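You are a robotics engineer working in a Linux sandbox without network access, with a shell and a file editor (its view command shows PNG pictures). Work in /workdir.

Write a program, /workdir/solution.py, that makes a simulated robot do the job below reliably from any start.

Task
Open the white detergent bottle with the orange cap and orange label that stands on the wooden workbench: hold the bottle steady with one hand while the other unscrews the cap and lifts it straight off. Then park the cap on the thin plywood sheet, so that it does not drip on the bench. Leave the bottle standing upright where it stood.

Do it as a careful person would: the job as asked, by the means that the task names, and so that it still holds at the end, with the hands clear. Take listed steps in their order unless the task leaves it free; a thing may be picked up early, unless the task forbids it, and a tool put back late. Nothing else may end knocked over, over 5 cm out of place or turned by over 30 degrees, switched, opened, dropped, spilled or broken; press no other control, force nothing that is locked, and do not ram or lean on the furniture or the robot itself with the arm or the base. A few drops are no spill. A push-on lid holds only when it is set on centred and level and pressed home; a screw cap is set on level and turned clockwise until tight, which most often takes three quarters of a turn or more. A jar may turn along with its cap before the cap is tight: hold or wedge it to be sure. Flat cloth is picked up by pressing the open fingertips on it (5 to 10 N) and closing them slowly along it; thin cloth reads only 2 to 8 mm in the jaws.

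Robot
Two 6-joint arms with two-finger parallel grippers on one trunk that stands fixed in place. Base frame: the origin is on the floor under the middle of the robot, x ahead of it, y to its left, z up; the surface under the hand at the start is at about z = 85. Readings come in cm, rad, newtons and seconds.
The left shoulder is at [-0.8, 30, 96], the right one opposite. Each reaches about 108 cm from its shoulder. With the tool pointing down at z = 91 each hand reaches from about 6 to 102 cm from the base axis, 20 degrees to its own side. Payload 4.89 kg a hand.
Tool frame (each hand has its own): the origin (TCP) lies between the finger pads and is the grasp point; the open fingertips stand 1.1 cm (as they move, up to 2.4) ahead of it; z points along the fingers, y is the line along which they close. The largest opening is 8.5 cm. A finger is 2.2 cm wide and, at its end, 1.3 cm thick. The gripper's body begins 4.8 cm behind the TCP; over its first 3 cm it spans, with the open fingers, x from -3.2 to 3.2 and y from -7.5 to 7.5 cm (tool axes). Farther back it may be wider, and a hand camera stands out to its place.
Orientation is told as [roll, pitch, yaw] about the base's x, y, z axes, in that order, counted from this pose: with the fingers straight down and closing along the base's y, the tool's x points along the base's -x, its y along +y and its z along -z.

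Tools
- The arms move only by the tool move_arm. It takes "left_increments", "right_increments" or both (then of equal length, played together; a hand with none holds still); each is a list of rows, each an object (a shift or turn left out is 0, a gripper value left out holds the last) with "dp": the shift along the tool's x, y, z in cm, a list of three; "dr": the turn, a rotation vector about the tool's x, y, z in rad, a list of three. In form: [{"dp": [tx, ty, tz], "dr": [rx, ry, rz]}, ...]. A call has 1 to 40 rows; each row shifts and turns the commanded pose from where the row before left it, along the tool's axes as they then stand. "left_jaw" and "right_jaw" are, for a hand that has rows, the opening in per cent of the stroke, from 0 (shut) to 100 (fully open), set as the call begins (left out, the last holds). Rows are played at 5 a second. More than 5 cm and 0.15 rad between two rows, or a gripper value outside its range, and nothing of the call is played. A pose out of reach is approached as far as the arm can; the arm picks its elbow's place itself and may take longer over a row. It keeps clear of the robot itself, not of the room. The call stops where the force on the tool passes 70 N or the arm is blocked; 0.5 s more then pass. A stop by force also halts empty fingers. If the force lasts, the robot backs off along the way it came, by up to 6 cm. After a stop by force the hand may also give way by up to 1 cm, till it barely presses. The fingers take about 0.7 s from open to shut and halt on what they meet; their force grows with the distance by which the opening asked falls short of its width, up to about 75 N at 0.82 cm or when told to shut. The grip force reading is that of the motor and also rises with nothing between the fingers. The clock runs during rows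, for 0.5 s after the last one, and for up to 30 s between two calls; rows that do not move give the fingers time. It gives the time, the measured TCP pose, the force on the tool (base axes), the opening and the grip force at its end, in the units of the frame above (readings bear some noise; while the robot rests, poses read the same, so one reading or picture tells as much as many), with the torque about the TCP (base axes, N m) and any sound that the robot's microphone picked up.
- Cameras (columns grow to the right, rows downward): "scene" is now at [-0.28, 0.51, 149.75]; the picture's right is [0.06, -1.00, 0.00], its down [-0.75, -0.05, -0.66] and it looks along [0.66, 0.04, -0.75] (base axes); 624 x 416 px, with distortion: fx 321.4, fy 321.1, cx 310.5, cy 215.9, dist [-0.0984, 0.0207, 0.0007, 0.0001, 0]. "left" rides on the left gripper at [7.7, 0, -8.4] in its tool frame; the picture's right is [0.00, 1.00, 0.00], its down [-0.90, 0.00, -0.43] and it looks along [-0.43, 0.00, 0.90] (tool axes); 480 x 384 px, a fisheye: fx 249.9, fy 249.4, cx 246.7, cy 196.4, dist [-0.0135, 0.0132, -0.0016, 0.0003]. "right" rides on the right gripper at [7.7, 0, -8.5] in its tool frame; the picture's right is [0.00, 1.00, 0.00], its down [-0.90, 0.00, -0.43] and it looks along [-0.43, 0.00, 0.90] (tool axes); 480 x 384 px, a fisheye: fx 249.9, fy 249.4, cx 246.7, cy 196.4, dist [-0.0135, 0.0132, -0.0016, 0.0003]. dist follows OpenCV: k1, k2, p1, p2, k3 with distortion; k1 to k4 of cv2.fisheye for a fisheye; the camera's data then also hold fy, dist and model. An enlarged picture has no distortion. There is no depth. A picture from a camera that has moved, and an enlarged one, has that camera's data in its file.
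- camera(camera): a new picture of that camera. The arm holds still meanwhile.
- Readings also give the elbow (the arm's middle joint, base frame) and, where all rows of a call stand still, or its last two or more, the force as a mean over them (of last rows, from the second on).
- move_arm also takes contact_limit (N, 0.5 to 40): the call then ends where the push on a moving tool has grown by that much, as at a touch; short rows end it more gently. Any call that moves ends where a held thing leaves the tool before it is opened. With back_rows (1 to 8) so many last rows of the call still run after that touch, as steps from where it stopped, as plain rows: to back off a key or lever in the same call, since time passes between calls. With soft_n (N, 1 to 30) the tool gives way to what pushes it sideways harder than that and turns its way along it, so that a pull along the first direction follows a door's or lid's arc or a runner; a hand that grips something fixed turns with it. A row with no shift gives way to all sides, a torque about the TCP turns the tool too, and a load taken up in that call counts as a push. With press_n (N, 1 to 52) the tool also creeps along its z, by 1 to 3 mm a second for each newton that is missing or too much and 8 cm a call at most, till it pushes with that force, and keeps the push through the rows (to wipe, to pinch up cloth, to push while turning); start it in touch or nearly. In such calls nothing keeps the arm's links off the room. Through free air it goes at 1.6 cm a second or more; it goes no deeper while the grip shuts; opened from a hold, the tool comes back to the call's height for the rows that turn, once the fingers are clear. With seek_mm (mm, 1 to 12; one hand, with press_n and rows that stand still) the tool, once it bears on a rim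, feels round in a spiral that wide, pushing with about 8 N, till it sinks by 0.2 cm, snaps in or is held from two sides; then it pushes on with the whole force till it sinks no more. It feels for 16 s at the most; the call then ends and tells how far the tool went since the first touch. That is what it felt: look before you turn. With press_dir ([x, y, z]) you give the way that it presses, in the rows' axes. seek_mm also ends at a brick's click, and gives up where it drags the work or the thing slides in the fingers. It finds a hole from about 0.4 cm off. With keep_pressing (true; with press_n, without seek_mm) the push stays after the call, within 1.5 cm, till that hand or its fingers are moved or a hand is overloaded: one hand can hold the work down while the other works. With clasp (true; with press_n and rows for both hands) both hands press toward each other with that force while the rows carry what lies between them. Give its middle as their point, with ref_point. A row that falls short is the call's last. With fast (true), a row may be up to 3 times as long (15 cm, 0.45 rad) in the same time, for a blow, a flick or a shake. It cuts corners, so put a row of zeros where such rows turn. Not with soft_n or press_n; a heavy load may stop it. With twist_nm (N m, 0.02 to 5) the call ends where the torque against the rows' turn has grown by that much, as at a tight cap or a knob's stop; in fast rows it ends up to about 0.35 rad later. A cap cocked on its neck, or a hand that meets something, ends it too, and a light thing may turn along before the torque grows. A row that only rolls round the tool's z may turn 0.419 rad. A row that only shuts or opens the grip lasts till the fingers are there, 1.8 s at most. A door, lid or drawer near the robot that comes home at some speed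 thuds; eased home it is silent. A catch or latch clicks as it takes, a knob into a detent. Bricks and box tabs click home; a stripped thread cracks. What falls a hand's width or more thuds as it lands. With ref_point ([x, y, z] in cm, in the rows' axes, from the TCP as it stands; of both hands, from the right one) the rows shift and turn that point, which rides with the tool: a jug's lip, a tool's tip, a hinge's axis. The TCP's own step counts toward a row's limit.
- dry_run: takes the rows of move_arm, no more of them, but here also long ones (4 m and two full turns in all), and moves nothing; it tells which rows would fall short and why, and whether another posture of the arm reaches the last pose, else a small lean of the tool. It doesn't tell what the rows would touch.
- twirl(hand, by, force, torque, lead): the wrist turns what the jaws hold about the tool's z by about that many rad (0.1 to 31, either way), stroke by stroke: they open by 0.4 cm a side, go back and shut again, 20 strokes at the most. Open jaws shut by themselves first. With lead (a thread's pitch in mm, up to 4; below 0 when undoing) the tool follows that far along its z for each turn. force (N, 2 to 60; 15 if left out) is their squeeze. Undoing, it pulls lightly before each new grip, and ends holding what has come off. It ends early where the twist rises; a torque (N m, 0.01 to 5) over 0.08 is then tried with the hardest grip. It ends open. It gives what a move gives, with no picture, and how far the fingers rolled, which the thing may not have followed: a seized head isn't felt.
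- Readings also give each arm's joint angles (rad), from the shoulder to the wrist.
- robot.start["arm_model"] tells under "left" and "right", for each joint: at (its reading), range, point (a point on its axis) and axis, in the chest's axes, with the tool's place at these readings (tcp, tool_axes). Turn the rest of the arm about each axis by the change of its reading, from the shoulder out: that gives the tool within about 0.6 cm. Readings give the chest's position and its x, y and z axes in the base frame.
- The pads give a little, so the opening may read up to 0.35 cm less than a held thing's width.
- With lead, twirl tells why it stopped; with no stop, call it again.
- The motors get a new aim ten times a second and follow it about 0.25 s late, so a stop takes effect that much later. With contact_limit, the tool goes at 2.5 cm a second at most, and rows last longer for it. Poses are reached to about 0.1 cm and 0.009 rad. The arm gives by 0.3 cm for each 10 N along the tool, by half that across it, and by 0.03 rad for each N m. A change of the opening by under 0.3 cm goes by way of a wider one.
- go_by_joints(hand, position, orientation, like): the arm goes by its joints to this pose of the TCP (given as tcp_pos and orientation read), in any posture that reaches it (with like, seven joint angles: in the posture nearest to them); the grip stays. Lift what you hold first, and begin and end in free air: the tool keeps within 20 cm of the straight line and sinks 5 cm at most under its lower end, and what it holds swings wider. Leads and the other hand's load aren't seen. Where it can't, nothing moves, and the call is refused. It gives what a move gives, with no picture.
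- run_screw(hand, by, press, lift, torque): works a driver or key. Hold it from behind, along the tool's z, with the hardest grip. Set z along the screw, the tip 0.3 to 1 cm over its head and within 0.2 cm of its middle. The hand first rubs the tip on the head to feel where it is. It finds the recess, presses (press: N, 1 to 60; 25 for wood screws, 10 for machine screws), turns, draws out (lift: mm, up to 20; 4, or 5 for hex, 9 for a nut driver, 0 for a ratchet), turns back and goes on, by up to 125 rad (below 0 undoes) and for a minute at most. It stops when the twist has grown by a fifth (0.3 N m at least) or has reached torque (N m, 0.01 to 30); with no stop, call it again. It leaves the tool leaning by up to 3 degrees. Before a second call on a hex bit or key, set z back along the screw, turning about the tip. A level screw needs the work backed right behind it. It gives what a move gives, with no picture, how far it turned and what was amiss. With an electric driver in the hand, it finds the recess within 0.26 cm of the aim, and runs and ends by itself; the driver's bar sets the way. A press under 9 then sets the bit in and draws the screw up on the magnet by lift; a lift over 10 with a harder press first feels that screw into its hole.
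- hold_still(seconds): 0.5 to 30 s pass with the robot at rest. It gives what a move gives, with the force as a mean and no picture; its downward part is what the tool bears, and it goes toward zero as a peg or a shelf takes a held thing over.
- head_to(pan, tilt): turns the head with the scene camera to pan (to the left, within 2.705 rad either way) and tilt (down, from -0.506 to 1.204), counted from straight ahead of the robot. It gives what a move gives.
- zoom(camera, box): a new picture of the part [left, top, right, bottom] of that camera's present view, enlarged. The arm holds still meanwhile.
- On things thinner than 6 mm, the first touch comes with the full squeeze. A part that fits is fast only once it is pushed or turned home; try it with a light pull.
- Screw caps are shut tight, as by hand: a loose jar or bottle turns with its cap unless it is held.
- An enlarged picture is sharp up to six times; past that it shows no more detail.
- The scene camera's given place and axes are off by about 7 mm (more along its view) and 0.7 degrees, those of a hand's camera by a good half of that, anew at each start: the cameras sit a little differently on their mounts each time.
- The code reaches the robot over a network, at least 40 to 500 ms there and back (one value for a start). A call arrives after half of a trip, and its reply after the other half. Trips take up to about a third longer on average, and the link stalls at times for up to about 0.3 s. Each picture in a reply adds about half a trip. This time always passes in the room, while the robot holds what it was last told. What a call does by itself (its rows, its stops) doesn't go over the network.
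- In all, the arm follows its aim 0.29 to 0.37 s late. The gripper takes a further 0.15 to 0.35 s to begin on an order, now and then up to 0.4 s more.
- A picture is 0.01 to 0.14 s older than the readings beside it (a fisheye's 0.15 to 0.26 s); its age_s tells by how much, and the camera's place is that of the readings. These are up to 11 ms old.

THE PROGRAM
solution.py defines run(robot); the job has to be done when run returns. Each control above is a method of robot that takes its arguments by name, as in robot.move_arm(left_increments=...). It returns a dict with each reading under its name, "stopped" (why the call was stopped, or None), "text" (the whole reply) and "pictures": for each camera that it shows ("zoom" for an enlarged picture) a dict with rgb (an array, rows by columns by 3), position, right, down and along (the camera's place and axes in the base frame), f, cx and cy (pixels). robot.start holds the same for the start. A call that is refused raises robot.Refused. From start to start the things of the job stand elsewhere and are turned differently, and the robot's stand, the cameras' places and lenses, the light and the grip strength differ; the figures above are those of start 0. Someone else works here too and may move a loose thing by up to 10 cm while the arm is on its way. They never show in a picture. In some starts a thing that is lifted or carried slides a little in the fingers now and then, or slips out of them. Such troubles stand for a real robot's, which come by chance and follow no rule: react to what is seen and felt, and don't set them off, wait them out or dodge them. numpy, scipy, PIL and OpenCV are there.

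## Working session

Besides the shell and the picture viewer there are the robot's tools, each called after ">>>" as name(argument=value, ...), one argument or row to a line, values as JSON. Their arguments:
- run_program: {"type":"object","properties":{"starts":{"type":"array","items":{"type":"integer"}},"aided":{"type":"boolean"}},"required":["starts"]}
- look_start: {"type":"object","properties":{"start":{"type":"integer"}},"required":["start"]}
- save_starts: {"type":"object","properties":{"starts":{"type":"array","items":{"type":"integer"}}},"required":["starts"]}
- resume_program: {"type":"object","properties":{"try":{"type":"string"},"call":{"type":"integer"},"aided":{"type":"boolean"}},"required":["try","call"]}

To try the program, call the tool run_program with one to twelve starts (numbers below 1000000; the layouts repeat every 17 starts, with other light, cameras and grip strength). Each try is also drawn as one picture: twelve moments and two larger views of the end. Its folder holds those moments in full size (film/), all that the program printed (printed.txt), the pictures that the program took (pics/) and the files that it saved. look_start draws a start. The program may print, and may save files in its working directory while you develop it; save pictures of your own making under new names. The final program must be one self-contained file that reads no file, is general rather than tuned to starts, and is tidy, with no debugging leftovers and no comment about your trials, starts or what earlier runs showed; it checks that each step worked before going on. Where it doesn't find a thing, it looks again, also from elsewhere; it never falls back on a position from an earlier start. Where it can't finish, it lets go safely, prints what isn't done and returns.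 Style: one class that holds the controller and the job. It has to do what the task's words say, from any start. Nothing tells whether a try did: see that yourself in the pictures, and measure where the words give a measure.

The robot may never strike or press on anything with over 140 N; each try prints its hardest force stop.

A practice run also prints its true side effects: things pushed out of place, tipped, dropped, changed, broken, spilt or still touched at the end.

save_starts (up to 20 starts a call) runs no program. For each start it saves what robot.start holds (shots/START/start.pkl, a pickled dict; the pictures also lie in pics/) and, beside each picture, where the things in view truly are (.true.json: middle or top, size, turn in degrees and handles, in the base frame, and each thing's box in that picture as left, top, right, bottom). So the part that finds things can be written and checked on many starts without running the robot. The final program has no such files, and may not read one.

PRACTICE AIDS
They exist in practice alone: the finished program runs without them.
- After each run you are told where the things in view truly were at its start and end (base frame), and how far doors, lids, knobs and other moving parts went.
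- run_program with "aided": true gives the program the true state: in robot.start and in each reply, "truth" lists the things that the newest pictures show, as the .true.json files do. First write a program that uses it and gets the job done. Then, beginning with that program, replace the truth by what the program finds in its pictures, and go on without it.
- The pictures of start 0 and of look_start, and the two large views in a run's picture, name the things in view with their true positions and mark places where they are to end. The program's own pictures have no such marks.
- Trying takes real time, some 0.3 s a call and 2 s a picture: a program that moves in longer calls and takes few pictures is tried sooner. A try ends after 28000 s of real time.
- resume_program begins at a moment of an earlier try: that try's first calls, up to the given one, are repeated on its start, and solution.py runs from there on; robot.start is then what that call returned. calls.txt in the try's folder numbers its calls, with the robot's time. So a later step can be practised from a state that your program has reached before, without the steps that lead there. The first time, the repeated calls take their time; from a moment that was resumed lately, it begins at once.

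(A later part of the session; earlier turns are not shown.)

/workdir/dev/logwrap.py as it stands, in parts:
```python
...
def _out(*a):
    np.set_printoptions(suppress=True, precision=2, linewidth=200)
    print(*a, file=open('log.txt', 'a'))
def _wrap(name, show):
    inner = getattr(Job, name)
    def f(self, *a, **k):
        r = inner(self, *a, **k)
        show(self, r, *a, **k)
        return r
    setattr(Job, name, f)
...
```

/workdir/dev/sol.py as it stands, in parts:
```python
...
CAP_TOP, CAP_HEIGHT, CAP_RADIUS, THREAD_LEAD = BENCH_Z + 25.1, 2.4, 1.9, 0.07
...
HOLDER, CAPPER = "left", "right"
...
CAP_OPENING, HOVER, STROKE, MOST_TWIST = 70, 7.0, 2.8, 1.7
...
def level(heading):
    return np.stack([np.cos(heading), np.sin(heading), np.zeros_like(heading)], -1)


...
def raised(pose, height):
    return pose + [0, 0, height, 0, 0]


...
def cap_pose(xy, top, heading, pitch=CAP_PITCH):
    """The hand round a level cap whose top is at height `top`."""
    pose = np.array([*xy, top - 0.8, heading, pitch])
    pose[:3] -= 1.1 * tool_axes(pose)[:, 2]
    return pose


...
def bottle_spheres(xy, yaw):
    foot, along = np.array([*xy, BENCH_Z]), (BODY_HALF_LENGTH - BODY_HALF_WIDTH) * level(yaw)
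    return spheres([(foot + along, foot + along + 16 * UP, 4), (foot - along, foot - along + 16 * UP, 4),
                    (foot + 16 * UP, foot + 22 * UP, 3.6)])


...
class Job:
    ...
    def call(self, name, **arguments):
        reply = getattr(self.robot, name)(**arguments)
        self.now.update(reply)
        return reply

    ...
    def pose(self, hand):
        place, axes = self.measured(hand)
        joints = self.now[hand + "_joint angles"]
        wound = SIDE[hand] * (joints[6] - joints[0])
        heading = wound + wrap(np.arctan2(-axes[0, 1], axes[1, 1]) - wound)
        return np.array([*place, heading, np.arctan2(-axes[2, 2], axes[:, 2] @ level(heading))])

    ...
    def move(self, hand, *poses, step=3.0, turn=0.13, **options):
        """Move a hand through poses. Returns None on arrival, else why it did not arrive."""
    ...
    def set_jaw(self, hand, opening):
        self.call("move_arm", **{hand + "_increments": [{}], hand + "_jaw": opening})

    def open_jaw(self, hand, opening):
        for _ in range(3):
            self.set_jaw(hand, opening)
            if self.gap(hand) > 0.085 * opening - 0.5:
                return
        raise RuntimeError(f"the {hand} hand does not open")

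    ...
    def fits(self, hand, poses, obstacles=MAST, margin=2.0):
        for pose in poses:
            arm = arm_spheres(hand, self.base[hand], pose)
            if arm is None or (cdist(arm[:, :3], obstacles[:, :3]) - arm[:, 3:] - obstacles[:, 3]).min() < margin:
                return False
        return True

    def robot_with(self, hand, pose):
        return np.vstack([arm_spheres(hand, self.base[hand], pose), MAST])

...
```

>>> run_program(
  starts=[21,22,23,24,25,26,27,28,29,30,31,32],
)

```text
start 21: the program ran to its end; ended at 198 s after 73 calls; force stops 0; side effects: none; picture: runs/019_start21/film.png
truly, at the start (base frame, cm): detergent bottle middle [74.9, -29.4, 97.4], turned 131.0 degrees; lid middle [74.9, -29.4, 108.9], turned 131.0 degrees; plywood sheet middle [96.3, 15.6, 85.1], turned -74.0 degrees
truly, at the end (base frame, cm): detergent bottle middle [74.9, -29.4, 97.4], turned 131.0 degrees; lid middle [91.3, 5.0, 86.5], turned 29.0 degrees; plywood sheet middle [96.3, 15.6, 85.1], turned -74.0 degrees
truly, parts that move: arm power switch slides from 0 (shut) to 14 (open) mm: 0 at the start, 0 to 0 on the way, 0 at the end; claw finger slides from 0 (shut) to 17 (open) mm: 0 at the start, 0 to 0 on the way, 0 at the end; wrist link turns from -90 (shut) to 90 (open) degrees: 0 at the start, 0 to 0 on the way, 0 at the end; forearm link turns from -75 (shut) to 105 (open) degrees: -0 at the start, -0 to -0 on the way, -0 at the end; upper arm link turns from -90 (shut) to 90 (open) degrees: -0 at the start, -0 to -0 on the way, -0 at the end; arm turntable turns from -135 (shut) to 135 (open) degrees: -0 at the start, -0 to -0 on the way, -0 at the end; turn dial turns from -70 (shut) to 70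 (open) degrees: 0 at the start, 0 to 0 on the way, 0 at the end
Done: the cap lies on the sheet and the open bottle stands in its place.

start 22: the program ran to its end; ended at 178 s after 75 calls; force stops 0; side effects: none; picture: runs/019_start22/film.png
truly, at the start (base frame, cm): detergent bottle middle [51.1, -11.2, 97.4], turned -46.0 degrees; lid middle [51.1, -11.2, 108.9], turned -46.0 degrees; plywood sheet middle [91.3, 10.6, 85.1], turned -74.0 degrees
truly, at the end (base frame, cm): detergent bottle middle [51.4, -11.3, 97.4], turned -46.0 degrees; lid middle [87.9, 7.1, 86.5], turned -169.0 degrees; plywood sheet middle [91.3, 10.6, 85.1], turned -74.0 degrees
truly, parts that move: wire cutters handle turns from 0 (shut) to 22 (open) degrees: -0 at the start, -0 to -0 on the way, -0 at the end
Done: the cap lies on the sheet and the open bottle stands in its place.

start 23: the program ran to its end; ended at 211 s after 81 calls; force stops 0; side effects: none; picture: runs/019_start23/film.png
truly, at the start (base frame, cm): detergent bottle middle [50.1, -30.1, 97.4], turned -156.0 degrees; lid middle [50.1, -30.1, 108.9], turned -156.0 degrees; plywood sheet middle [86.3, 10.6, 85.1], turned -74.0 degrees
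truly, at the end (base frame, cm): detergent bottle middle [50.1, -30.0, 97.4], turned -156.0 degrees; lid middle [85.6, 6.6, 86.5], turned 61.0 degrees; plywood sheet middle [86.3, 10.6, 85.1], turned -74.0 degrees
truly, parts that move: arm power switch slides from 0 (shut) to 14 (open) mm: 0 at the start, 0 to 0 on the way, 0 at the end
Done: the cap lies on the sheet and the open bottle stands in its place.

start 24: the program ran to its end; ended at 200 s after 81 calls; force stops 0; side effects: none; picture: runs/019_start24/film.png
truly, at the start (base frame, cm): detergent bottle middle [64.9, -32.4, 97.4], turned 90.0 degrees; lid middle [64.9, -32.4, 108.9], turned 90.0 degrees; plywood sheet middle [91.3, 15.6, 85.1], turned -74.0 degrees
truly, at the end (base frame, cm): detergent bottle middle [65.0, -32.5, 97.4], turned 91.0 degrees; lid middle [89.0, 8.2, 86.5], turned -14.0 degrees; plywood sheet middle [91.3, 15.6, 85.1], turned -74.0 degrees
truly, parts that move: arm power switch slides from 0 (shut) to 14 (open) mm: 0 at the start, 0 to 0 on the way, 0 at the end; claw finger slides from 0 (shut) to 17 (open) mm: 0 at the start, 0 to 0 on the way, 0 at the end; wrist link turns from -90 (shut) to 90 (open) degrees: 0 at the start, 0 to 0 on the way, 0 at the end; forearm link turns from -75 (shut) to 105 (open) degrees: -0 at the start, -0 to -0 on the way, -0 at the end; upper arm link turns from -90 (shut) to 90 (open) degrees: -0 at the start, -0 to -0 on the way, -0 at the end; arm turntable turns from -135 (shut) to 135 (open) degrees: -0 at the start, -0 to -0 on the way, -0 at the end; turn dial turns from -70 (shut) to 70 (open) degrees: 0 at the start, 0 to 0 on the way, 0 at the end; curl key slides from 0 (shut) to 2 (open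) mm: -0 at the start, -0 to -0 on the way, -0 at the end
Done: the cap lies on the sheet and the open bottle stands in its place.

start 25: the program ran to its end; ended at 189 s after 77 calls; force stops 0; side effects: none; picture: runs/019_start25/film.png
truly, at the start (base frame, cm): detergent bottle middle [57.0, -22.0, 97.4], turned 146.0 degrees; lid middle [57.0, -22.0, 108.9], turned 146.0 degrees; plywood sheet middle [96.3, 10.6, 85.1], turned -74.0 degrees
truly, at the end (base frame, cm): detergent bottle middle [57.0, -22.0, 97.4], turned 146.0 degrees; lid middle [86.4, 13.0, 86.5], turned -19.0 degrees; plywood sheet middle [96.3, 10.6, 85.1], turned -74.0 degrees
truly, parts that move: wire cutters handle turns from 0 (shut) to 22 (open) degrees: -0 at the start, -0 to -0 on the way, -0 at the end
Done: the cap lies on the sheet and the open bottle stands in its place.

start 26: the program ran to its end; ended at 211 s after 81 calls; force stops 0; side effects: none; picture: runs/019_start26/film.png
truly, at the start (base frame, cm): detergent bottle middle [54.2, -18.0, 97.4], turned 22.0 degrees; lid middle [54.2, -18.0, 108.9], turned 22.0 degrees; plywood sheet middle [91.3, 15.6, 85.1], turned -74.0 degrees
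truly, at the end (base frame, cm): detergent bottle middle [54.3, -18.0, 97.4], turned 22.0 degrees; lid middle [86.4, 3.9, 86.5], turned -43.0 degrees; plywood sheet middle [91.3, 15.6, 85.1], turned -74.0 degrees
Done: the cap lies on the sheet and the open bottle stands in its place.

start 27: the program ran to its end; ended at 233 s after 92 calls; force stops 0; side effects: none; picture: runs/019_start27/film.png
truly, at the start (base frame, cm): detergent bottle middle [60.2, -29.5, 97.4], turned 115.0 degrees; lid middle [60.2, -29.5, 108.9], turned 115.0 degrees; plywood sheet middle [91.3, 20.7, 85.1], turned -74.0 degrees
truly, at the end (base frame, cm): detergent bottle middle [60.3, -29.5, 97.4], turned 115.0 degrees; lid middle [87.5, 10.9, 86.5], turned 130.0 degrees; plywood sheet middle [91.3, 20.7, 85.1], turned -74.0 degrees
truly, parts that move: claw finger slides from 0 (shut) to 17 (open) mm: 0 at the start, 0 to 0 on the way, 0 at the end; wrist link turns from -90 (shut) to 90 (open) degrees: 0 at the start, 0 to 0 on the way, 0 at the end; forearm link turns from -75 (shut) to 105 (open) degrees: -0 at the start, -0 to -0 on the way, -0 at the end; arm power switch slides from 0 (shut) to 14 (open) mm: 0 at the start, 0 to 0 on the way, 0 at the end; upper arm link turns from -90 (shut) to 90 (open) degrees: -0 at the start, -0 to -0 on the way, -0 at the end; turn dial turns from -70 (shut) to 70 (open) degrees: 0 at the start, 0 to 0 on the way, 0 at the end; curl key slides from 0 (shut) to 2 (open) mm: -0 at the start, -0 to -0 on the way, -0 at the end; home key slides from 0 (shut) to 2 (open) mm: -0 at the start, -0 to -0 on the way, -0 at the end
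The cap slipped out of the fingers.
Done: the cap lies on the sheet and the open bottle stands in its place.

start 28: the program ran to its end; ended at 180 s after 77 calls; force stops 0; side effects: none; picture: runs/019_start28/film.png
truly, at the start (base frame, cm): detergent bottle middle [55.3, -5.0, 97.4], turned 166.0 degrees; lid middle [55.3, -5.0, 108.9], turned 166.0 degrees; plywood sheet middle [96.3, 10.6, 85.1], turned -74.0 degrees
truly, at the end (base frame, cm): detergent bottle middle [55.3, -5.0, 97.4], turned 166.0 degrees; lid middle [93.5, 1.0, 86.5], turned 34.0 degrees; plywood sheet middle [96.3, 10.6, 85.1], turned -74.0 degrees
Done: the cap lies on the sheet and the open bottle stands in its place.

start 29: the program ran to its end; ended at 228 s after 95 calls; force stops 0; side effects: none; picture: runs/019_start29/film.png
truly, at the start (base frame, cm): detergent bottle middle [56.5, 3.1, 97.4], turned -164.0 degrees; lid middle [56.5, 3.1, 108.9], turned -164.0 degrees; plywood sheet middle [86.3, 15.6, 85.1], turned -74.0 degrees
truly, at the end (base frame, cm): detergent bottle middle [56.5, 3.1, 97.4], turned -164.0 degrees; lid middle [81.3, 16.9, 86.5], turned -121.0 degrees; plywood sheet middle [86.3, 15.6, 85.1], turned -74.0 degrees
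truly, parts that move: wire cutters handle turns from 0 (shut) to 22 (open) degrees: -0 at the start, -0 to -0 on the way, -0 at the end
The cap slipped out of the fingers.
Done: the cap lies on the sheet and the open bottle stands in its place.

start 30: the program ran to its end; ended at 191 s after 77 calls; force stops 0; side effects: none; picture: runs/019_start30/film.png
truly, at the start (base frame, cm): detergent bottle middle [74.5, -32.7, 97.4], turned -81.0 degrees; lid middle [74.5, -32.7, 108.9], turned -81.0 degrees; plywood sheet middle [96.3, 15.7, 85.1], turned -74.0 degrees
truly, at the end (base frame, cm): detergent bottle middle [74.2, -32.5, 97.4], turned -77.0 degrees; lid middle [90.7, 6.1, 86.5], turned -179.0 degrees; plywood sheet middle [96.3, 15.7, 85.1], turned -74.0 degrees
truly, parts that move: claw finger slides from 0 (shut) to 17 (open) mm: 0 at the start, 0 to 0 on the way, 0 at the end; wrist link turns from -90 (shut) to 90 (open) degrees: 0 at the start, 0 to 0 on the way, 0 at the end; forearm link turns from -75 (shut) to 105 (open) degrees: -0 at the start, -0 to -0 on the way, -0 at the end; arm power switch slides from 0 (shut) to 14 (open) mm: 0 at the start, 0 to 0 on the way, 0 at the end; upper arm link turns from -90 (shut) to 90 (open) degrees: -0 at the start, -0 to -0 on the way, -0 at the end; curl key slides from 0 (shut) to 2 (open) mm: -0 at the start, -0 to -0 on the way, -0 at the end; arm turntable turns from -135 (shut) to 135 (open) degrees: -0 at the start, -0 to -0 on the way, -0 at the end; turn dial turns from -70 (shut) to 70 (open) degrees: 0 at the start, 0 to 0 on the way, 0 at the end
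Done: the cap lies on the sheet and the open bottle stands in its place.

start 31: the program ran to its end; ended at 265 s after 103 calls; force stops 0; side effects: none; picture: runs/019_start31/film.png
truly, at the start (base frame, cm): detergent bottle middle [51.9, -46.1, 97.4], turned 161.0 degrees; lid middle [51.9, -46.1, 108.9], turned 161.0 degrees; plywood sheet middle [91.3, 10.6, 85.1], turned -74.0 degrees
truly, at the end (base frame, cm): detergent bottle middle [51.9, -46.1, 97.4], turned 161.0 degrees; lid middle [86.2, 4.6, 86.5], turned -178.0 degrees; plywood sheet middle [91.3, 10.6, 85.1], turned -74.0 degrees
truly, parts that move: arm power switch slides from 0 (shut) to 14 (open) mm: 0 at the start, 0 to 0 on the way, 0 at the end; claw finger slides from 0 (shut) to 17 (open) mm: 0 at the start, 0 to 0 on the way, 0 at the end; curl key slides from 0 (shut) to 2 (open) mm: -0 at the start, -0 to -0 on the way, -0 at the end; home key slides from 0 (shut) to 2 (open) mm: -0 at the start, -0 to -0 on the way, -0 at the end; grip key slides from 0 (shut) to 2 (open) mm: -0 at the start, -0 to -0 on the way, -0 at the end; turn dial turns from -70 (shut) to 70 (open) degrees: 0 at the start, 0 to 0 on the way, 0 at the end; wrist link turns from -90 (shut) to 90 (open) degrees: 0 at the start, 0 to 0 on the way, 0 at the end; forearm link turns from -75 (shut) to 105 (open) degrees: -0 at the start, -0 to -0 on the way, -0 at the end
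The cap slipped out of the fingers.
Done: the cap lies on the sheet and the open bottle stands in its place.

start 32: the program ran to its end; ended at 311 s after 115 calls; force stops 0; side effects: none; picture: runs/019_start32/film.png
truly, at the start (base frame, cm): detergent bottle middle [61.5, -21.4, 97.4], turned -55.0 degrees; lid middle [61.5, -21.4, 108.9], turned -55.0 degrees; plywood sheet middle [86.3, 15.6, 85.1], turned -74.0 degrees
truly, at the end (base frame, cm): detergent bottle middle [61.5, -21.4, 97.4], turned -55.0 degrees; lid middle [81.2, 18.4, 86.5], turned -39.0 degrees; plywood sheet middle [86.3, 15.6, 85.1], turned -74.0 degrees
truly, parts that move: claw finger slides from 0 (shut) to 17 (open) mm: 0 at the start, 0 to 0 on the way, 0 at the end; wrist link turns from -90 (shut) to 90 (open) degrees: 0 at the start, 0 to 0 on the way, 0 at the end; forearm link turns from -75 (shut) to 105 (open) degrees: -0 at the start, -0 to -0 on the way, -0 at the end; upper arm link turns from -90 (shut) to 90 (open) degrees: -0 at the start, -0 to -0 on the way, -0 at the end; arm power switch slides from 0 (shut) to 14 (open) mm: 0 at the start, 0 to 0 on the way, 0 at the end; wire cutters handle turns from 0 (shut) to 22 (open) degrees: -0 at the start, -0 to -0 on the way, -0 at the end
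The cap slipped out of the fingers.
The cap slipped out of the fingers.
Done: the cap lies on the sheet and the open bottle stands in its place.
```

View /workdir/runs/019_start26/film.png

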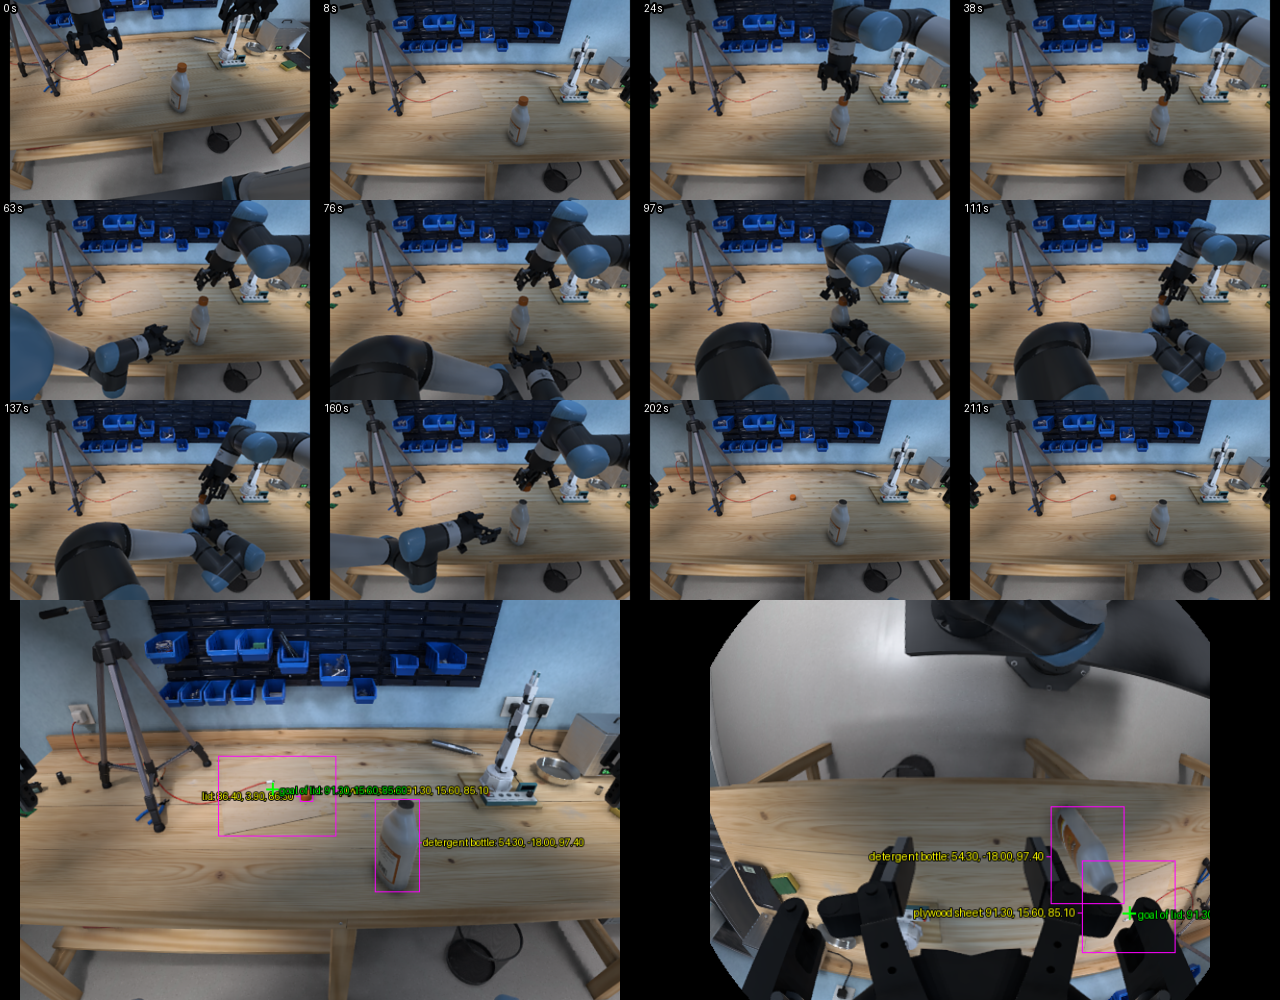

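```bash
cd /workdir && for s in 21 22 23 24 25 26 27 28 29 30 31 32; do echo == $s; grep -E "^PARK|^LOOSE|^SURVEY|left the tool|torque grew|CLOSE IN" runs/019_start$s/log.txt | cut -c1-150; done; echo; grep -v "^find_sheet" runs/019_start30/log.txt | awk '/^SURVEY/{f=1} f' | cut -c1-160 | sed -n 1,48p
```

```text
== 21
SURVEY True [ 74.6 -30. ] [ 74.93 -29.3 ] 131.0 [-0.68  0.17  0.67]
CLOSE IN True [ 74.94 -29.26]
PARK [90.87  4.79 87.93  0.5   1.22] 8.545372197475006
LOOSE scene [92.3   4.72] 7.9904814439966785
== 22
SURVEY True [ 52.2 -10.4] [ 51.14 -11.22] 133.0 [-0.39  0.06  0.44]
CLOSE IN True [ 51.05 -11.15]
PARK [87.58  6.8  87.93  0.54  1.22] 11.742957146969605
LOOSE scene [89.36  7.91] 13.530054397919056
== 23
SURVEY True [ 50.6 -30. ] [ 50.01 -30.04] 24.000000000000004 [-0.77 -0.29  0.62]
CLOSE IN True [ 49.98 -29.91]
PARK [85.14  6.55 87.93 -0.15  1.22] 12.546298247204561
LOOSE scene [88.32  7.36] 13.656530312522502
== 24
SURVEY True [ 66.2 -32.4] [ 64.95 -32.45] 90.0 [-0.08  0.05  0.31]
CLOSE IN True [ 65.04 -32.4 ]
PARK [88.72  8.02 87.93  0.54  1.22] 9.775480674764207
LOOSE scene [92.11  8.7 ] 10.9592621238934
== 25
SURVEY True [ 55.8 -21.2] [ 56.91 -22.07] 146.0 [-0.02  0.25  0.13]
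CLOSE IN True [ 56.88 -21.99]
PARK [85.4  13.19 87.8  -0.33  0.96] 9.49424502675976
LOOSE scene [84.53 13.1 ] 8.77169252715293
== 26
SURVEY True [ 54.2 -18. ] [ 54.09 -17.96] 22.0 [ 0.63 -0.11 -1.2 ]
CLOSE IN True [ 54.08 -17.96]
PARK [86.43  3.45 87.93  1.45  1.22] 6.922000067789963
LOOSE scene [87.77  4.32] 7.593663405618836
== 27
SURVEY True [ 61.  -30.8] [ 60.26 -29.51] 115.0 [0.2  0.07 0.08]
CLOSE IN True [ 60.21 -29.39]
PARK [87.32 10.41 87.93  0.57  1.22] 9.502786576167747
right t 154.0 [82.85  3.94 92.65  0.75  1.22] F [-0.7, 0.7, 0.0] Mz 0.02 gap 0.0 52.8 err 8.17 stopped in row 11 (right hand): the held thing left the
LOOSE scene [88.38  0.55] -0.4446831697387985
PARK [87.2  10.84 87.93  0.58  1.22] 9.503271915350714
LOOSE scene [89.05 10.51] 9.283018498851666
== 28
SURVEY True [56.2 -5.6] [55.3 -4.9] 166.0 [-0.16 -0.26  0.28]
CLOSE IN True [55.36 -4.73]
PARK [93.01  1.04 87.93  0.46  1.22] 9.492822449776138
LOOSE scene [95.81  0.28] 8.311622419845152
== 29
SURVEY True [55.8  3.2] [56.51  3.06] 16.0 [ 0.38  0.11 -0.75]
CLOSE IN True [56.5   3.05]
PARK [81.66 15.05 87.93  1.35  1.22] 11.887189930163139
right t 153.1 [77.88 13.17 90.52  1.45  1.23] F [-1.0, 0.3, -0.5] Mz -0.02 gap 0.0 53.0 err 4.22 stopped in row 33 (right hand): the held thing left t
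LOOSE scene [74.77 21.25] 6.978449763096535
PARK [81.59 16.82 87.93 -0.32  1.22] 12.309028923811612
LOOSE scene [81.96 17.58] 12.867297322625937
== 30
SURVEY True [ 74.2 -32.4] [ 74.46 -32.78] 100.0 [-0.43  0.23  0.46]
CLOSE IN True [ 74.11 -32.68]
PARK [90.41  5.86 87.93  0.52  1.22] 8.260315586774652
LOOSE scene [91.52  6.71] 9.494694086833306
== 31
SURVEY True [ 51.8 -44.8] [ 51.82 -46.09] 161.0 [-0.11 -0.53  0.22]
CLOSE IN True [ 51.81 -46.07]
PARK [85.96  4.26 87.93  0.52  1.22] 12.118113451453766
right t 188.4 [82.28 -1.31 90.64  0.26  1.22] F [-0.4, -0.9, -1.3] Mz 0.03 gap 0.01 34.9 err 6.68 stopped in row 20 (right hand): the held thing left 
LOOSE scene [78.31 -6.  ] 1.9569220516723256
PARK [86.03  4.38 87.93  0.52  1.22] 12.117832699238404
LOOSE scene [84.91  4.5 ] 11.287219103699787
== 32
SURVEY True [ 61.8 -20.8] [ 61.42 -21.36] 125.00000000000001 [-0.51 -0.39  1.04]
CLOSE IN True [ 61.42 -21.29]
PARK [82.3  13.83 87.93 -0.07  1.22] 9.516392769841502
right t 151.0 [71.33 -4.68 99.94  0.89  1.22] F [-0.2, -0.6, 0.7] Mz -0.01 gap 0.01 68.5 err 23.52 stopped in row 26 (right hand): the held thing left
LOOSE scene [70.62 -7.89] -7.058547070144655
PARK [82.31 13.73 87.93 -0.07  1.22] 9.516501747630313
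right t 203.2 [80.55 10.92 94.03  0.27  1.19] F [-1.1, -1.3, -0.1] Mz 0.04 gap 0.02 68.6 err 4.89 stopped in row 27 (right hand): the held thing left 
LOOSE scene [86.3  12.13] 13.003293898941202
PARK [81.35 18.54 87.93  0.44  1.22] 9.744554912463773
LOOSE scene [84.94 19.23] 12.679366648048411

SURVEY True [ 74.2 -32.4] [ 74.46 -32.78] 100.0 [-0.43  0.23  0.46]
right t 38.4 [ 71.62 -26.26 117.11   2.04   1.57] F [0.4, -0.7, 0.5] Mz -0.02 gap 5.96 0.0 jaw 70
right t 40.4 [ 74.42 -33.13 117.34   1.53   1.23] F [0.2, -0.1, 0.7] Mz 0.02 gap 5.96 0.0 err 0.03 None 
CAP BELOW [ 74.47 -32.69]
left t 45.9 [ 59.7  -16.24 121.11  -0.83   0.36] F [-0.6, 0.3, -0.1] Mz -0.02 gap 8.53 0.1 err 0.46 None 
CAP BELOW [ 74.44 -32.66]
left t 49.7 [ 61.06 -18.17 114.18  -0.83   0.34] F [1.0, 0.2, -0.3] Mz 0.02 gap 8.53 0.0 err 0.22 None 
CAP BELOW [ 74.44 -32.62]
left t 53.5 [ 62.07 -19.34 107.13  -0.83   0.34] F [-0.4, -0.3, 0.4] Mz -0.06 gap 8.53 0.1 err 0.11 None 
CAP BELOW [ 74.44 -32.63]
left t 57.3 [ 63.35 -20.61 100.27  -0.83   0.35] F [-0.3, 0.2, 0.2] Mz 0.01 gap 8.53 0.1 err 0.04 None 
CAP BELOW [ 74.44 -32.63]
left t 61.2 [ 67.43 -18.67  97.53  -1.11   0.35] F [0.9, -0.6, 0.4] Mz 0.03 gap 8.53 0.2 err 0.08 None 
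CAP BELOW [ 74.44 -32.6 ]
left t 65.1 [ 72.25 -19.95  97.51  -1.39   0.35] F [0.8, 0.5, -0.3] Mz 0.0 gap 8.53 0.0 err 0.06 None 
CAP BELOW [ 74.43 -32.58]
left t 68.9 [ 73.51 -26.8   97.51  -1.4    0.35] F [-0.1, -0.2, 0.3] Mz 0.0 gap 8.53 0.1 err 0.12 None 
CAP BELOW [ 74.44 -32.55]
left t 71.6 [ 74.01 -31.16  97.72  -1.4    0.35] F [0.2, -0.3, 0.5] Mz 0.01 gap 8.53 0.0 err 0.30 None 
CAP BELOW [ 74.4  -32.54]
left t 74.2 [ 74.05 -31.12  97.74  -1.4    0.34] F [-0.2, -0.4, 0.1] Mz 0.06 gap 6.16 74.7 jaw 0
CAP BELOW [ 74.12 -32.59]
CLOSE IN True [ 74.11 -32.68]
right t 79.6 [ 74.   -32.31 117.22  -1.27   1.22] F [0.9, 0.5, 0.3] Mz -0.02 gap 5.96 0.1 err 0.11 None 
right t 83.1 [ 73.92 -32.39 110.45  -1.26   1.22] F [0.6, 0.3, 0.7] Mz 0.0 gap 5.96 0.1 err 0.16 None 
right t 84.0 [ 74.06 -32.29 110.39  -1.27   1.22] F [0.0, -0.7, 0.8] Mz 0.02 gap 5.96 0.1 err 0.09 None 
right t 86.4 [ 74.07 -32.29 110.4   -1.27   1.22] F [0.8, 0.3, -1.2] Mz 0.01 gap 3.91 74.6 jaw 0
right t 91.0 [ 73.85 -32.39 110.4   -0.76   1.22] F [1.2, -1.0, 1.7] Mz -0.04 gap 3.96 74.3 err 0.04 None 
right t 96.3 [ 74.15 -33.19 110.56   1.52   1.22] F [4.1, -2.8, 2.3] Mz -0.12 gap 3.96 75.1 err 0.15 None 
right t 99.0 [ 74.22 -33.13 110.75   1.53   1.21] F [5.4, -0.7, -7.7] Mz -0.01 gap 3.96 75.7 err 0.52 None 
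right t 101.1 [ 74.13 -33.11 110.65   1.52   1.22] F [7.0, -1.4, -5.4] Mz 0.01 gap 3.96 75.5 err 0.12 None 
right t 103.4 [ 74.26 -33.08 110.57   1.52   1.21] F [0.3, -0.2, 0.2] Mz 0.0 gap 5.99 0.0 jaw 70
right t 110.0 [ 73.7  -32.29 110.63  -1.26   1.23] F [0.6, 0.8, -0.5] Mz 0.01 gap 5.99 0.0 err 0.42 None 
right t 110.9 [ 74.05 -32.41 110.47  -1.27   1.22] F [1.4, 1.1, 0.2] Mz 0.01 gap 5.99 0.1 err 0.12 None 
right t 112.5 [ 74.05 -32.36 110.61  -1.27   1.22] F [3.6, 0.2, 2.1] Mz 0.02 gap 3.88 76.5 jaw 0
right t 116.2 [ 73.94 -32.38 110.64  -0.77   1.22] F [4.1, 0.5, 3.5] Mz -0.01 gap 3.88 77.1 err 0.13 None 
right t 121.6 [ 73.97 -33.06 110.75   1.53   1.21] F [5.3, 3.7, 3.6] Mz -0.04 gap 3.88 76.5 err 0.13 None 
right t 123.1 [ 73.98 -33.04 111.18   1.53   1.22] F [3.9, 1.1, -1.1] Mz 0.03 gap 3.88 76.8 err 0.27 None 
right t 125.7 [ 73.9  -33.09 111.84   1.53   1.22] F [3.6, 3.1, -2.4] Mz 0.0 gap 3.88 76.5 err 0.12 None 
right t 128.3 [ 73.91 -33.17 112.66   1.53   1.22] F [1.2, 0.1, 1.0] Mz -0.01 gap 3.88 76.2 err 0.12 None 
right t 132.2 [ 73.88 -33.05 117.19   1.53   1.21] F [0.3, -0.5, 0.1] Mz 0.0 gap 3.88 76.9 err 0.11 None 
right t 133.1 [ 74.47 -33.21 117.47   1.54   1.22] F [0.2, 0.1, 0.7] Mz -0.03 gap 3.88 77.0 err 0.15 None 
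left t 134.4 [ 74.02 -31.15  97.69  -1.4    0.34] F [1.0, -0.4, -1.1] Mz 0.03 gap 8.48 0.0 jaw 100
left t 147.2 [ 32.63  41.86 127.08   0.     1.57] F [-0.6, -0.3, 0.5] Mz 0.02 gap 8.48 0.1 err 0.40 None 
PARK [90.41  5.86 87.93  0.52  1.22] 8.260315586774652
right t 161.6 [90.3   5.82 90.28  0.52  1.22] F [0.3, -0.2, 0.7] Mz 0.04 gap 3.88 76.3 err 0.19 None 
right t 164.7 [90.39  5.9  87.99  0.52  1.23] F [1.2, 0.7, 0.7] Mz 0.0 gap 3.88 76.8 err 1.26 stopped in row 13 (right hand): the force on the tool changed by a
right t 166.3 [90.39  5.9  87.99  0.52  1.23] F [0.1, -0.1, 0.4] Mz 0.02 gap 5.99 0.1 jaw 70
```

```bash
cd /workdir && cat > dev/shove.py <<'EOF'


# practice only: shift the bottle behind the program's back, at some moment of the approach
_cb = Job.cap_below
def _cap_below(self, near, floor):
    if floor > 100 and not getattr(self, 'shoved', False):
        self.count = getattr(self, 'count', 0) + 1
        if not hasattr(self, 'rng'):
            self.rng = np.random.default_rng(int(abs(self.xy[0]) * 10)); self.when = self.rng.integers(1, 6)
        if self.count == self.when:
            self.shoved = True
            here = self.pose(CAPPER)
            grip = cap_pose(self.xy, CAP_TOP, here[3])
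            for _ in range(100):
                d = self.rng.uniform(4, 9) * level(self.rng.uniform(0, 6.28))[:2]
                arm = self.robot_with(HOLDER, self.pose(HOLDER))
                b = bottle_spheres(self.xy + d, self.yaw)
                if (cdist(arm[:, :3], b[:, :3]) - arm[:, 3:] - b[:, 3]).min() > 1 and 49 < (self.xy + d)[0] < 80 and self.fits(CAPPER, [grip + [*d, 0, 0, 0]], arm):
                    break
            _out('SHOVE', self.when, d)
            self.move(CAPPER, grip, step=1); self.set_jaw(CAPPER, 0)
            self.move(CAPPER, raised(grip, 0.8), raised(grip + [*d, 0, 0, 0], 0.8), grip + [*d, 0, 0, 0], step=0.7)
            self.open_jaw(CAPPER, CAP_OPENING)
            self.move(CAPPER, here + [*d, 0, 0, 0], here, step=1.5)
            _out('SHOVED')
    return _cb(self, near, floor)
Job.cap_below = _cap_below
EOF
cat dev/sol.py dev/logwrap.py dev/shove.py > solution.py && python -c "import solution"
```

```text
(no output)
```

>>> run_program(
  starts=[1,2,5,7,9,10,12,16],
  aided=true,
)

```text
start 1: the program ran to its end; ended at 236 s after 103 calls; force stops 0; side effects: detergent was pushed out of place; picture: runs/020_start1/film.png
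truly, at the start (base frame, cm): detergent bottle middle [62.5, -22.2, 97.4], turned 131.0 degrees; lid middle [62.5, -22.2, 108.9], turned 131.0 degrees; plywood sheet middle [91.3, 10.6, 85.1], turned -74.0 degrees
truly, at the end (base frame, cm): detergent bottle middle [70.9, -23.4, 97.4], turned 130.0 degrees; lid middle [86.7, 5.7, 86.5], turned -15.0 degrees; plywood sheet middle [91.3, 10.6, 85.1], turned -74.0 degrees
truly, parts that move: claw finger slides from 0 (shut) to 17 (open) mm: 0 at the start, 0 to 0 on the way, 0 at the end; wrist link turns from -90 (shut) to 90 (open) degrees: 0 at the start, 0 to 0 on the way, 0 at the end; forearm link turns from -75 (shut) to 105 (open) degrees: -0 at the start, -0 to -0 on the way, -0 at the end; upper arm link turns from -90 (shut) to 90 (open) degrees: -0 at the start, -0 to -0 on the way, -0 at the end; wire cutters handle turns from 0 (shut) to 22 (open) degrees: -0 at the start, -0 to -0 on the way, -0 at the end
Done: the cap lies on the sheet and the open bottle stands in its place.

start 2: the program ran to its end; ended at 275 s after 110 calls; force stops 0; side effects: detergent was pushed out of place; picture: runs/020_start2/film.png
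truly, at the start (base frame, cm): detergent bottle middle [72.0, -27.9, 97.4], turned -175.0 degrees; lid middle [72.0, -27.9, 108.9], turned -175.0 degrees; plywood sheet middle [96.3, 10.6, 85.1], turned -74.0 degrees
truly, at the end (base frame, cm): detergent bottle middle [68.7, -33.4, 97.4], turned -175.0 degrees; lid middle [91.3, 4.8, 86.5], turned 86.0 degrees; plywood sheet middle [96.3, 10.6, 85.1], turned -74.0 degrees
truly, parts that move: claw finger slides from 0 (shut) to 17 (open) mm: 0 at the start, 0 to 0 on the way, 0 at the end; wrist link turns from -90 (shut) to 90 (open) degrees: 0 at the start, 0 to 0 on the way, 0 at the end; forearm link turns from -75 (shut) to 105 (open) degrees: -0 at the start, -0 to -0 on the way, -0 at the end; upper arm link turns from -90 (shut) to 90 (open) degrees: -0 at the start, -0 to -0 on the way, -0 at the end; arm power switch slides from 0 (shut) to 14 (open) mm: 0 at the start, 0 to 0 on the way, 0 at the end; curl key slides from 0 (shut) to 2 (open) mm: -0 at the start, -0 to -0 on the way, -0 at the end; home key slides from 0 (shut) to 2 (open) mm: -0 at the start, -0 to -0 on the way, -0 at the end; grip key slides from 0 (shut) to 2 (open) mm: -0 at the start, -0 to -0 on the way, -0 at the end
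Done: the cap lies on the sheet and the open bottle stands in its place.

start 5: the program ran to its end; ended at 242 s after 104 calls; force stops 0; side effects: detergent was pushed out of place; picture: runs/020_start5/film.png
truly, at the start (base frame, cm): detergent bottle middle [51.1, -11.2, 97.4], turned -46.0 degrees; lid middle [51.1, -11.2, 108.9], turned -46.0 degrees; plywood sheet middle [91.3, 10.6, 85.1], turned -74.0 degrees
truly, at the end (base frame, cm): detergent bottle middle [58.0, -12.7, 97.4], turned -46.0 degrees; lid middle [89.6, 5.9, 86.5], turned -140.0 degrees; plywood sheet middle [91.3, 10.6, 85.1], turned -74.0 degrees
Done: the cap lies on the sheet and the open bottle stands in its place.

start 7: the program ran to its end; ended at 349 s after 146 calls; force stops 0; side effects: detergent was pushed out of place; picture: runs/020_start7/film.png
truly, at the start (base frame, cm): detergent bottle middle [64.9, -32.4, 97.4], turned 90.0 degrees; lid middle [64.9, -32.4, 108.9], turned 90.0 degrees; plywood sheet middle [91.3, 15.7, 85.1], turned -74.0 degrees
truly, at the end (base frame, cm): detergent bottle middle [66.6, -37.9, 97.4], turned 90.0 degrees; lid middle [88.8, 8.2, 86.5], turned -53.0 degrees; plywood sheet middle [91.3, 15.7, 85.1], turned -74.0 degrees
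truly, parts that move: arm power switch slides from 0 (shut) to 14 (open) mm: 0 at the start, 0 to 0 on the way, 0 at the end; claw finger slides from 0 (shut) to 17 (open) mm: 0 at the start, 0 to 0 on the way, 0 at the end; wrist link turns from -90 (shut) to 90 (open) degrees: 0 at the start, 0 to 0 on the way, 0 at the end; forearm link turns from -75 (shut) to 105 (open) degrees: -0 at the start, -0 to -0 on the way, -0 at the end; upper arm link turns from -90 (shut) to 90 (open) degrees: -0 at the start, -0 to -0 on the way, -0 at the end; arm turntable turns from -135 (shut) to 135 (open) degrees: -0 at the start, -0 to -0 on the way, -0 at the end; turn dial turns from -70 (shut) to 70 (open) degrees: 0 at the start, 0 to 0 on the way, 0 at the end; curl key slides from 0 (shut) to 2 (open) mm: -0 at the start, -0 to -0 on the way, -0 at the end
The cap slipped out of the fingers.
The cap slipped out of the fingers.
The cap slipped out of the fingers.
Done: the cap lies on the sheet and the open bottle stands in its place.

start 9: the program ran to its end; ended at 309 s after 108 calls; force stops 0; side effects: detergent was pushed out of place; picture: runs/020_start9/film.png
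truly, at the start (base frame, cm): detergent bottle middle [54.2, -18.0, 97.4], turned 22.0 degrees; lid middle [54.2, -18.0, 108.9], turned 22.0 degrees; plywood sheet middle [91.3, 15.7, 85.1], turned -74.0 degrees
truly, at the end (base frame, cm): detergent bottle middle [62.4, -16.7, 97.4], turned 22.0 degrees; lid middle [85.5, 17.8, 86.5], turned -124.0 degrees; plywood sheet middle [91.3, 15.7, 85.1], turned -74.0 degrees
truly, parts that move: arm power switch slides from 0 (shut) to 14 (open) mm: 0 at the start, 0 to 0 on the way, 0 at the end; wire cutters handle turns from 0 (shut) to 22 (open) degrees: -0 at the start, -0 to -0 on the way, -0 at the end
Done: the cap lies on the sheet and the open bottle stands in its place.

start 10: the program ran to its end; ended at 233 s after 98 calls; force stops 0; side effects: none; picture: runs/020_start10/film.png
truly, at the start (base frame, cm): detergent bottle middle [60.2, -29.5, 97.4], turned 115.0 degrees; lid middle [60.2, -29.5, 108.9], turned 115.0 degrees; plywood sheet middle [91.3, 20.7, 85.1], turned -74.0 degrees
truly, at the end (base frame, cm): detergent bottle middle [58.0, -32.9, 97.4], turned 115.0 degrees; lid middle [85.7, 13.4, 86.5], turned 20.0 degrees; plywood sheet middle [91.3, 20.7, 85.1], turned -74.0 degrees
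truly, parts that move: claw finger slides from 0 (shut) to 17 (open) mm: 0 at the start, 0 to 0 on the way, 0 at the end; wrist link turns from -90 (shut) to 90 (open) degrees: 0 at the start, 0 to 0 on the way, 0 at the end; arm power switch slides from 0 (shut) to 14 (open) mm: 0 at the start, 0 to 0 on the way, 0 at the end; forearm link turns from -75 (shut) to 105 (open) degrees: -0 at the start, -0 to -0 on the way, -0 at the end; upper arm link turns from -90 (shut) to 90 (open) degrees: -0 at the start, -0 to -0 on the way, -0 at the end; curl key slides from 0 (shut) to 2 (open) mm: -0 at the start, -0 to -0 on the way, -0 at the end; home key slides from 0 (shut) to 2 (open) mm: -0 at the start, -0 to -0 on the way, -0 at the end; grip key slides from 0 (shut) to 2 (open) mm: -0 at the start, -0 to -0 on the way, -0 at the end
Done: the cap lies on the sheet and the open bottle stands in its place.

start 12: the program ran to its end; ended at 226 s after 99 calls; force stops 0; side effects: none; picture: runs/020_start12/film.png
truly, at the start (base frame, cm): detergent bottle middle [56.5, 3.1, 97.4], turned -164.0 degrees; lid middle [56.5, 3.1, 108.9], turned -164.0 degrees; plywood sheet middle [86.3, 15.6, 85.1], turned -74.0 degrees
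truly, at the end (base frame, cm): detergent bottle middle [54.0, 6.8, 97.4], turned -163.0 degrees; lid middle [80.2, 15.6, 86.5], turned 83.0 degrees; plywood sheet middle [86.3, 15.6, 85.1], turned -74.0 degrees
truly, parts that move: wire cutters handle turns from 0 (shut) to 22 (open) degrees: -0 at the start, -0 to -0 on the way, -0 at the end
Done: the cap lies on the sheet and the open bottle stands in its place.

start 16: the program ran to its end; ended at 276 s after 108 calls; force stops 0; side effects: detergent was pushed out of place; picture: runs/020_start16/film.png
truly, at the start (base frame, cm): detergent bottle middle [49.7, -27.1, 97.4], turned -173.0 degrees; lid middle [49.7, -27.1, 108.9], turned -173.0 degrees; plywood sheet middle [91.3, 15.7, 85.1], turned -74.0 degrees
truly, at the end (base frame, cm): detergent bottle middle [51.6, -34.3, 97.4], turned -173.0 degrees; lid middle [88.6, 8.3, 86.5], turned -122.0 degrees; plywood sheet middle [91.3, 15.7, 85.1], turned -74.0 degrees
truly, parts that move: arm power switch slides from 0 (shut) to 14 (open) mm: 0 at the start, 0 to 0 on the way, 0 at the end
Done: the cap lies on the sheet and the open bottle stands in its place.
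```

```bash
cd /workdir && grep -E "^PARK|^LOOSE|left the tool|truth" runs/020_start7/log.txt | awk '/^PARK/{f=1} f' | cut -c1-150 | uniq; cat > dev/neck.py <<'EOF'


# practice only: let the cap go above the neck, once
_lo = Job.lift_off
def _lift(self):
    r = _lo(self)
    if r and not getattr(self, 'dropped', False):
        self.dropped = True
        rng = np.random.default_rng(int(abs(self.xy[0]) * 10))
        p = self.pose(CAPPER)
        h = rng.choice([0, 2, 3.5, 4.5])
        self.move(CAPPER, raised(p, -h), step=0.5, contact_limit=3)
        _out('NECK DROP', h, self.pose(CAPPER))
        self.set_jaw(CAPPER, 70)
        self.call('hold_still', seconds=1)
    return r
Job.lift_off = _lift
_wrap('fetching_hand', lambda self, r, xy: _out('FETCH', r, xy))
EOF
cat dev/sol.py dev/logwrap.py dev/neck.py > solution.py && python -c "import solution"
```

```text
PARK [88.61  8.26 87.93  0.55  1.22] 11.941975223150862
right t 187.0 [ 74.98 -20.32 101.91   1.12   1.23] F [0.0, 0.6, 0.0] Mz 0.0 gap 0.01 58.0 err 33.68 stopped in row 28 (right hand): the held thing lef
   truth ('det', [66.6, -37.9, 97.4], 90.0, 0) ('lid', [77.9, -16.6, 86.2], -112.0, 180)
LOOSE scene [ 78.32 -17.39] -10.449876218269022
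   truth ('det', [66.6, -37.9, 97.4], 90.0, 0) ('lid', [77.9, -16.6, 86.2], -112.0, 180)
PARK [88.61  8.26 87.93  0.55  1.22] 11.941975223150862
right t 228.2 [80.89 -9.23 90.55 -0.59  1.22] F [0.3, -1.1, 0.9] Mz 0.02 gap 0.0 56.2 err 19.12 stopped in row 7 (right hand): the held thing left the
   truth ('det', [66.6, -37.9, 97.4], 90.0, 0) ('lid', [78.8, -14.8, 86.2], -108.0, 180)
LOOSE scene [ 79.25 -15.58] -8.915043961198919
   truth ('det', [66.6, -37.9, 97.4], 90.0, 0) ('lid', [78.8, -14.8, 86.2], -108.0, 180)
PARK [88.86  8.31 87.93  0.55  1.22] 11.942267517616422
right t 274.0 [86.16  2.63 90.51  0.21  1.22] F [-0.6, 0.2, -0.3] Mz 0.0 gap 0.01 57.5 err 6.29 stopped in row 15 (right hand): the held thing left th
   truth ('det', [66.6, -37.9, 97.4], 90.0, 0) ('lid', [85.0, -1.5, 86.5], -58.0, 180)
LOOSE scene [86.11 -2.2 ] 2.4110696176453423
   truth ('det', [66.6, -37.9, 97.4], 90.0, 0) ('lid', [85.0, -1.5, 86.5], -58.0, 180)
PARK [88.86  8.31 87.93  0.55  1.22] 11.942267517616422
   truth ('det', [66.6, -37.9, 97.4], 90.0, 0) ('lid', [88.8, 8.2, 86.5], -53.0, 180)
LOOSE scene [90.07  7.65] 11.001854435126734
   truth ('det', [66.6, -37.9, 97.4], 90.0, 0) ('lid', [88.8, 8.2, 86.5], -53.0, 180)
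```

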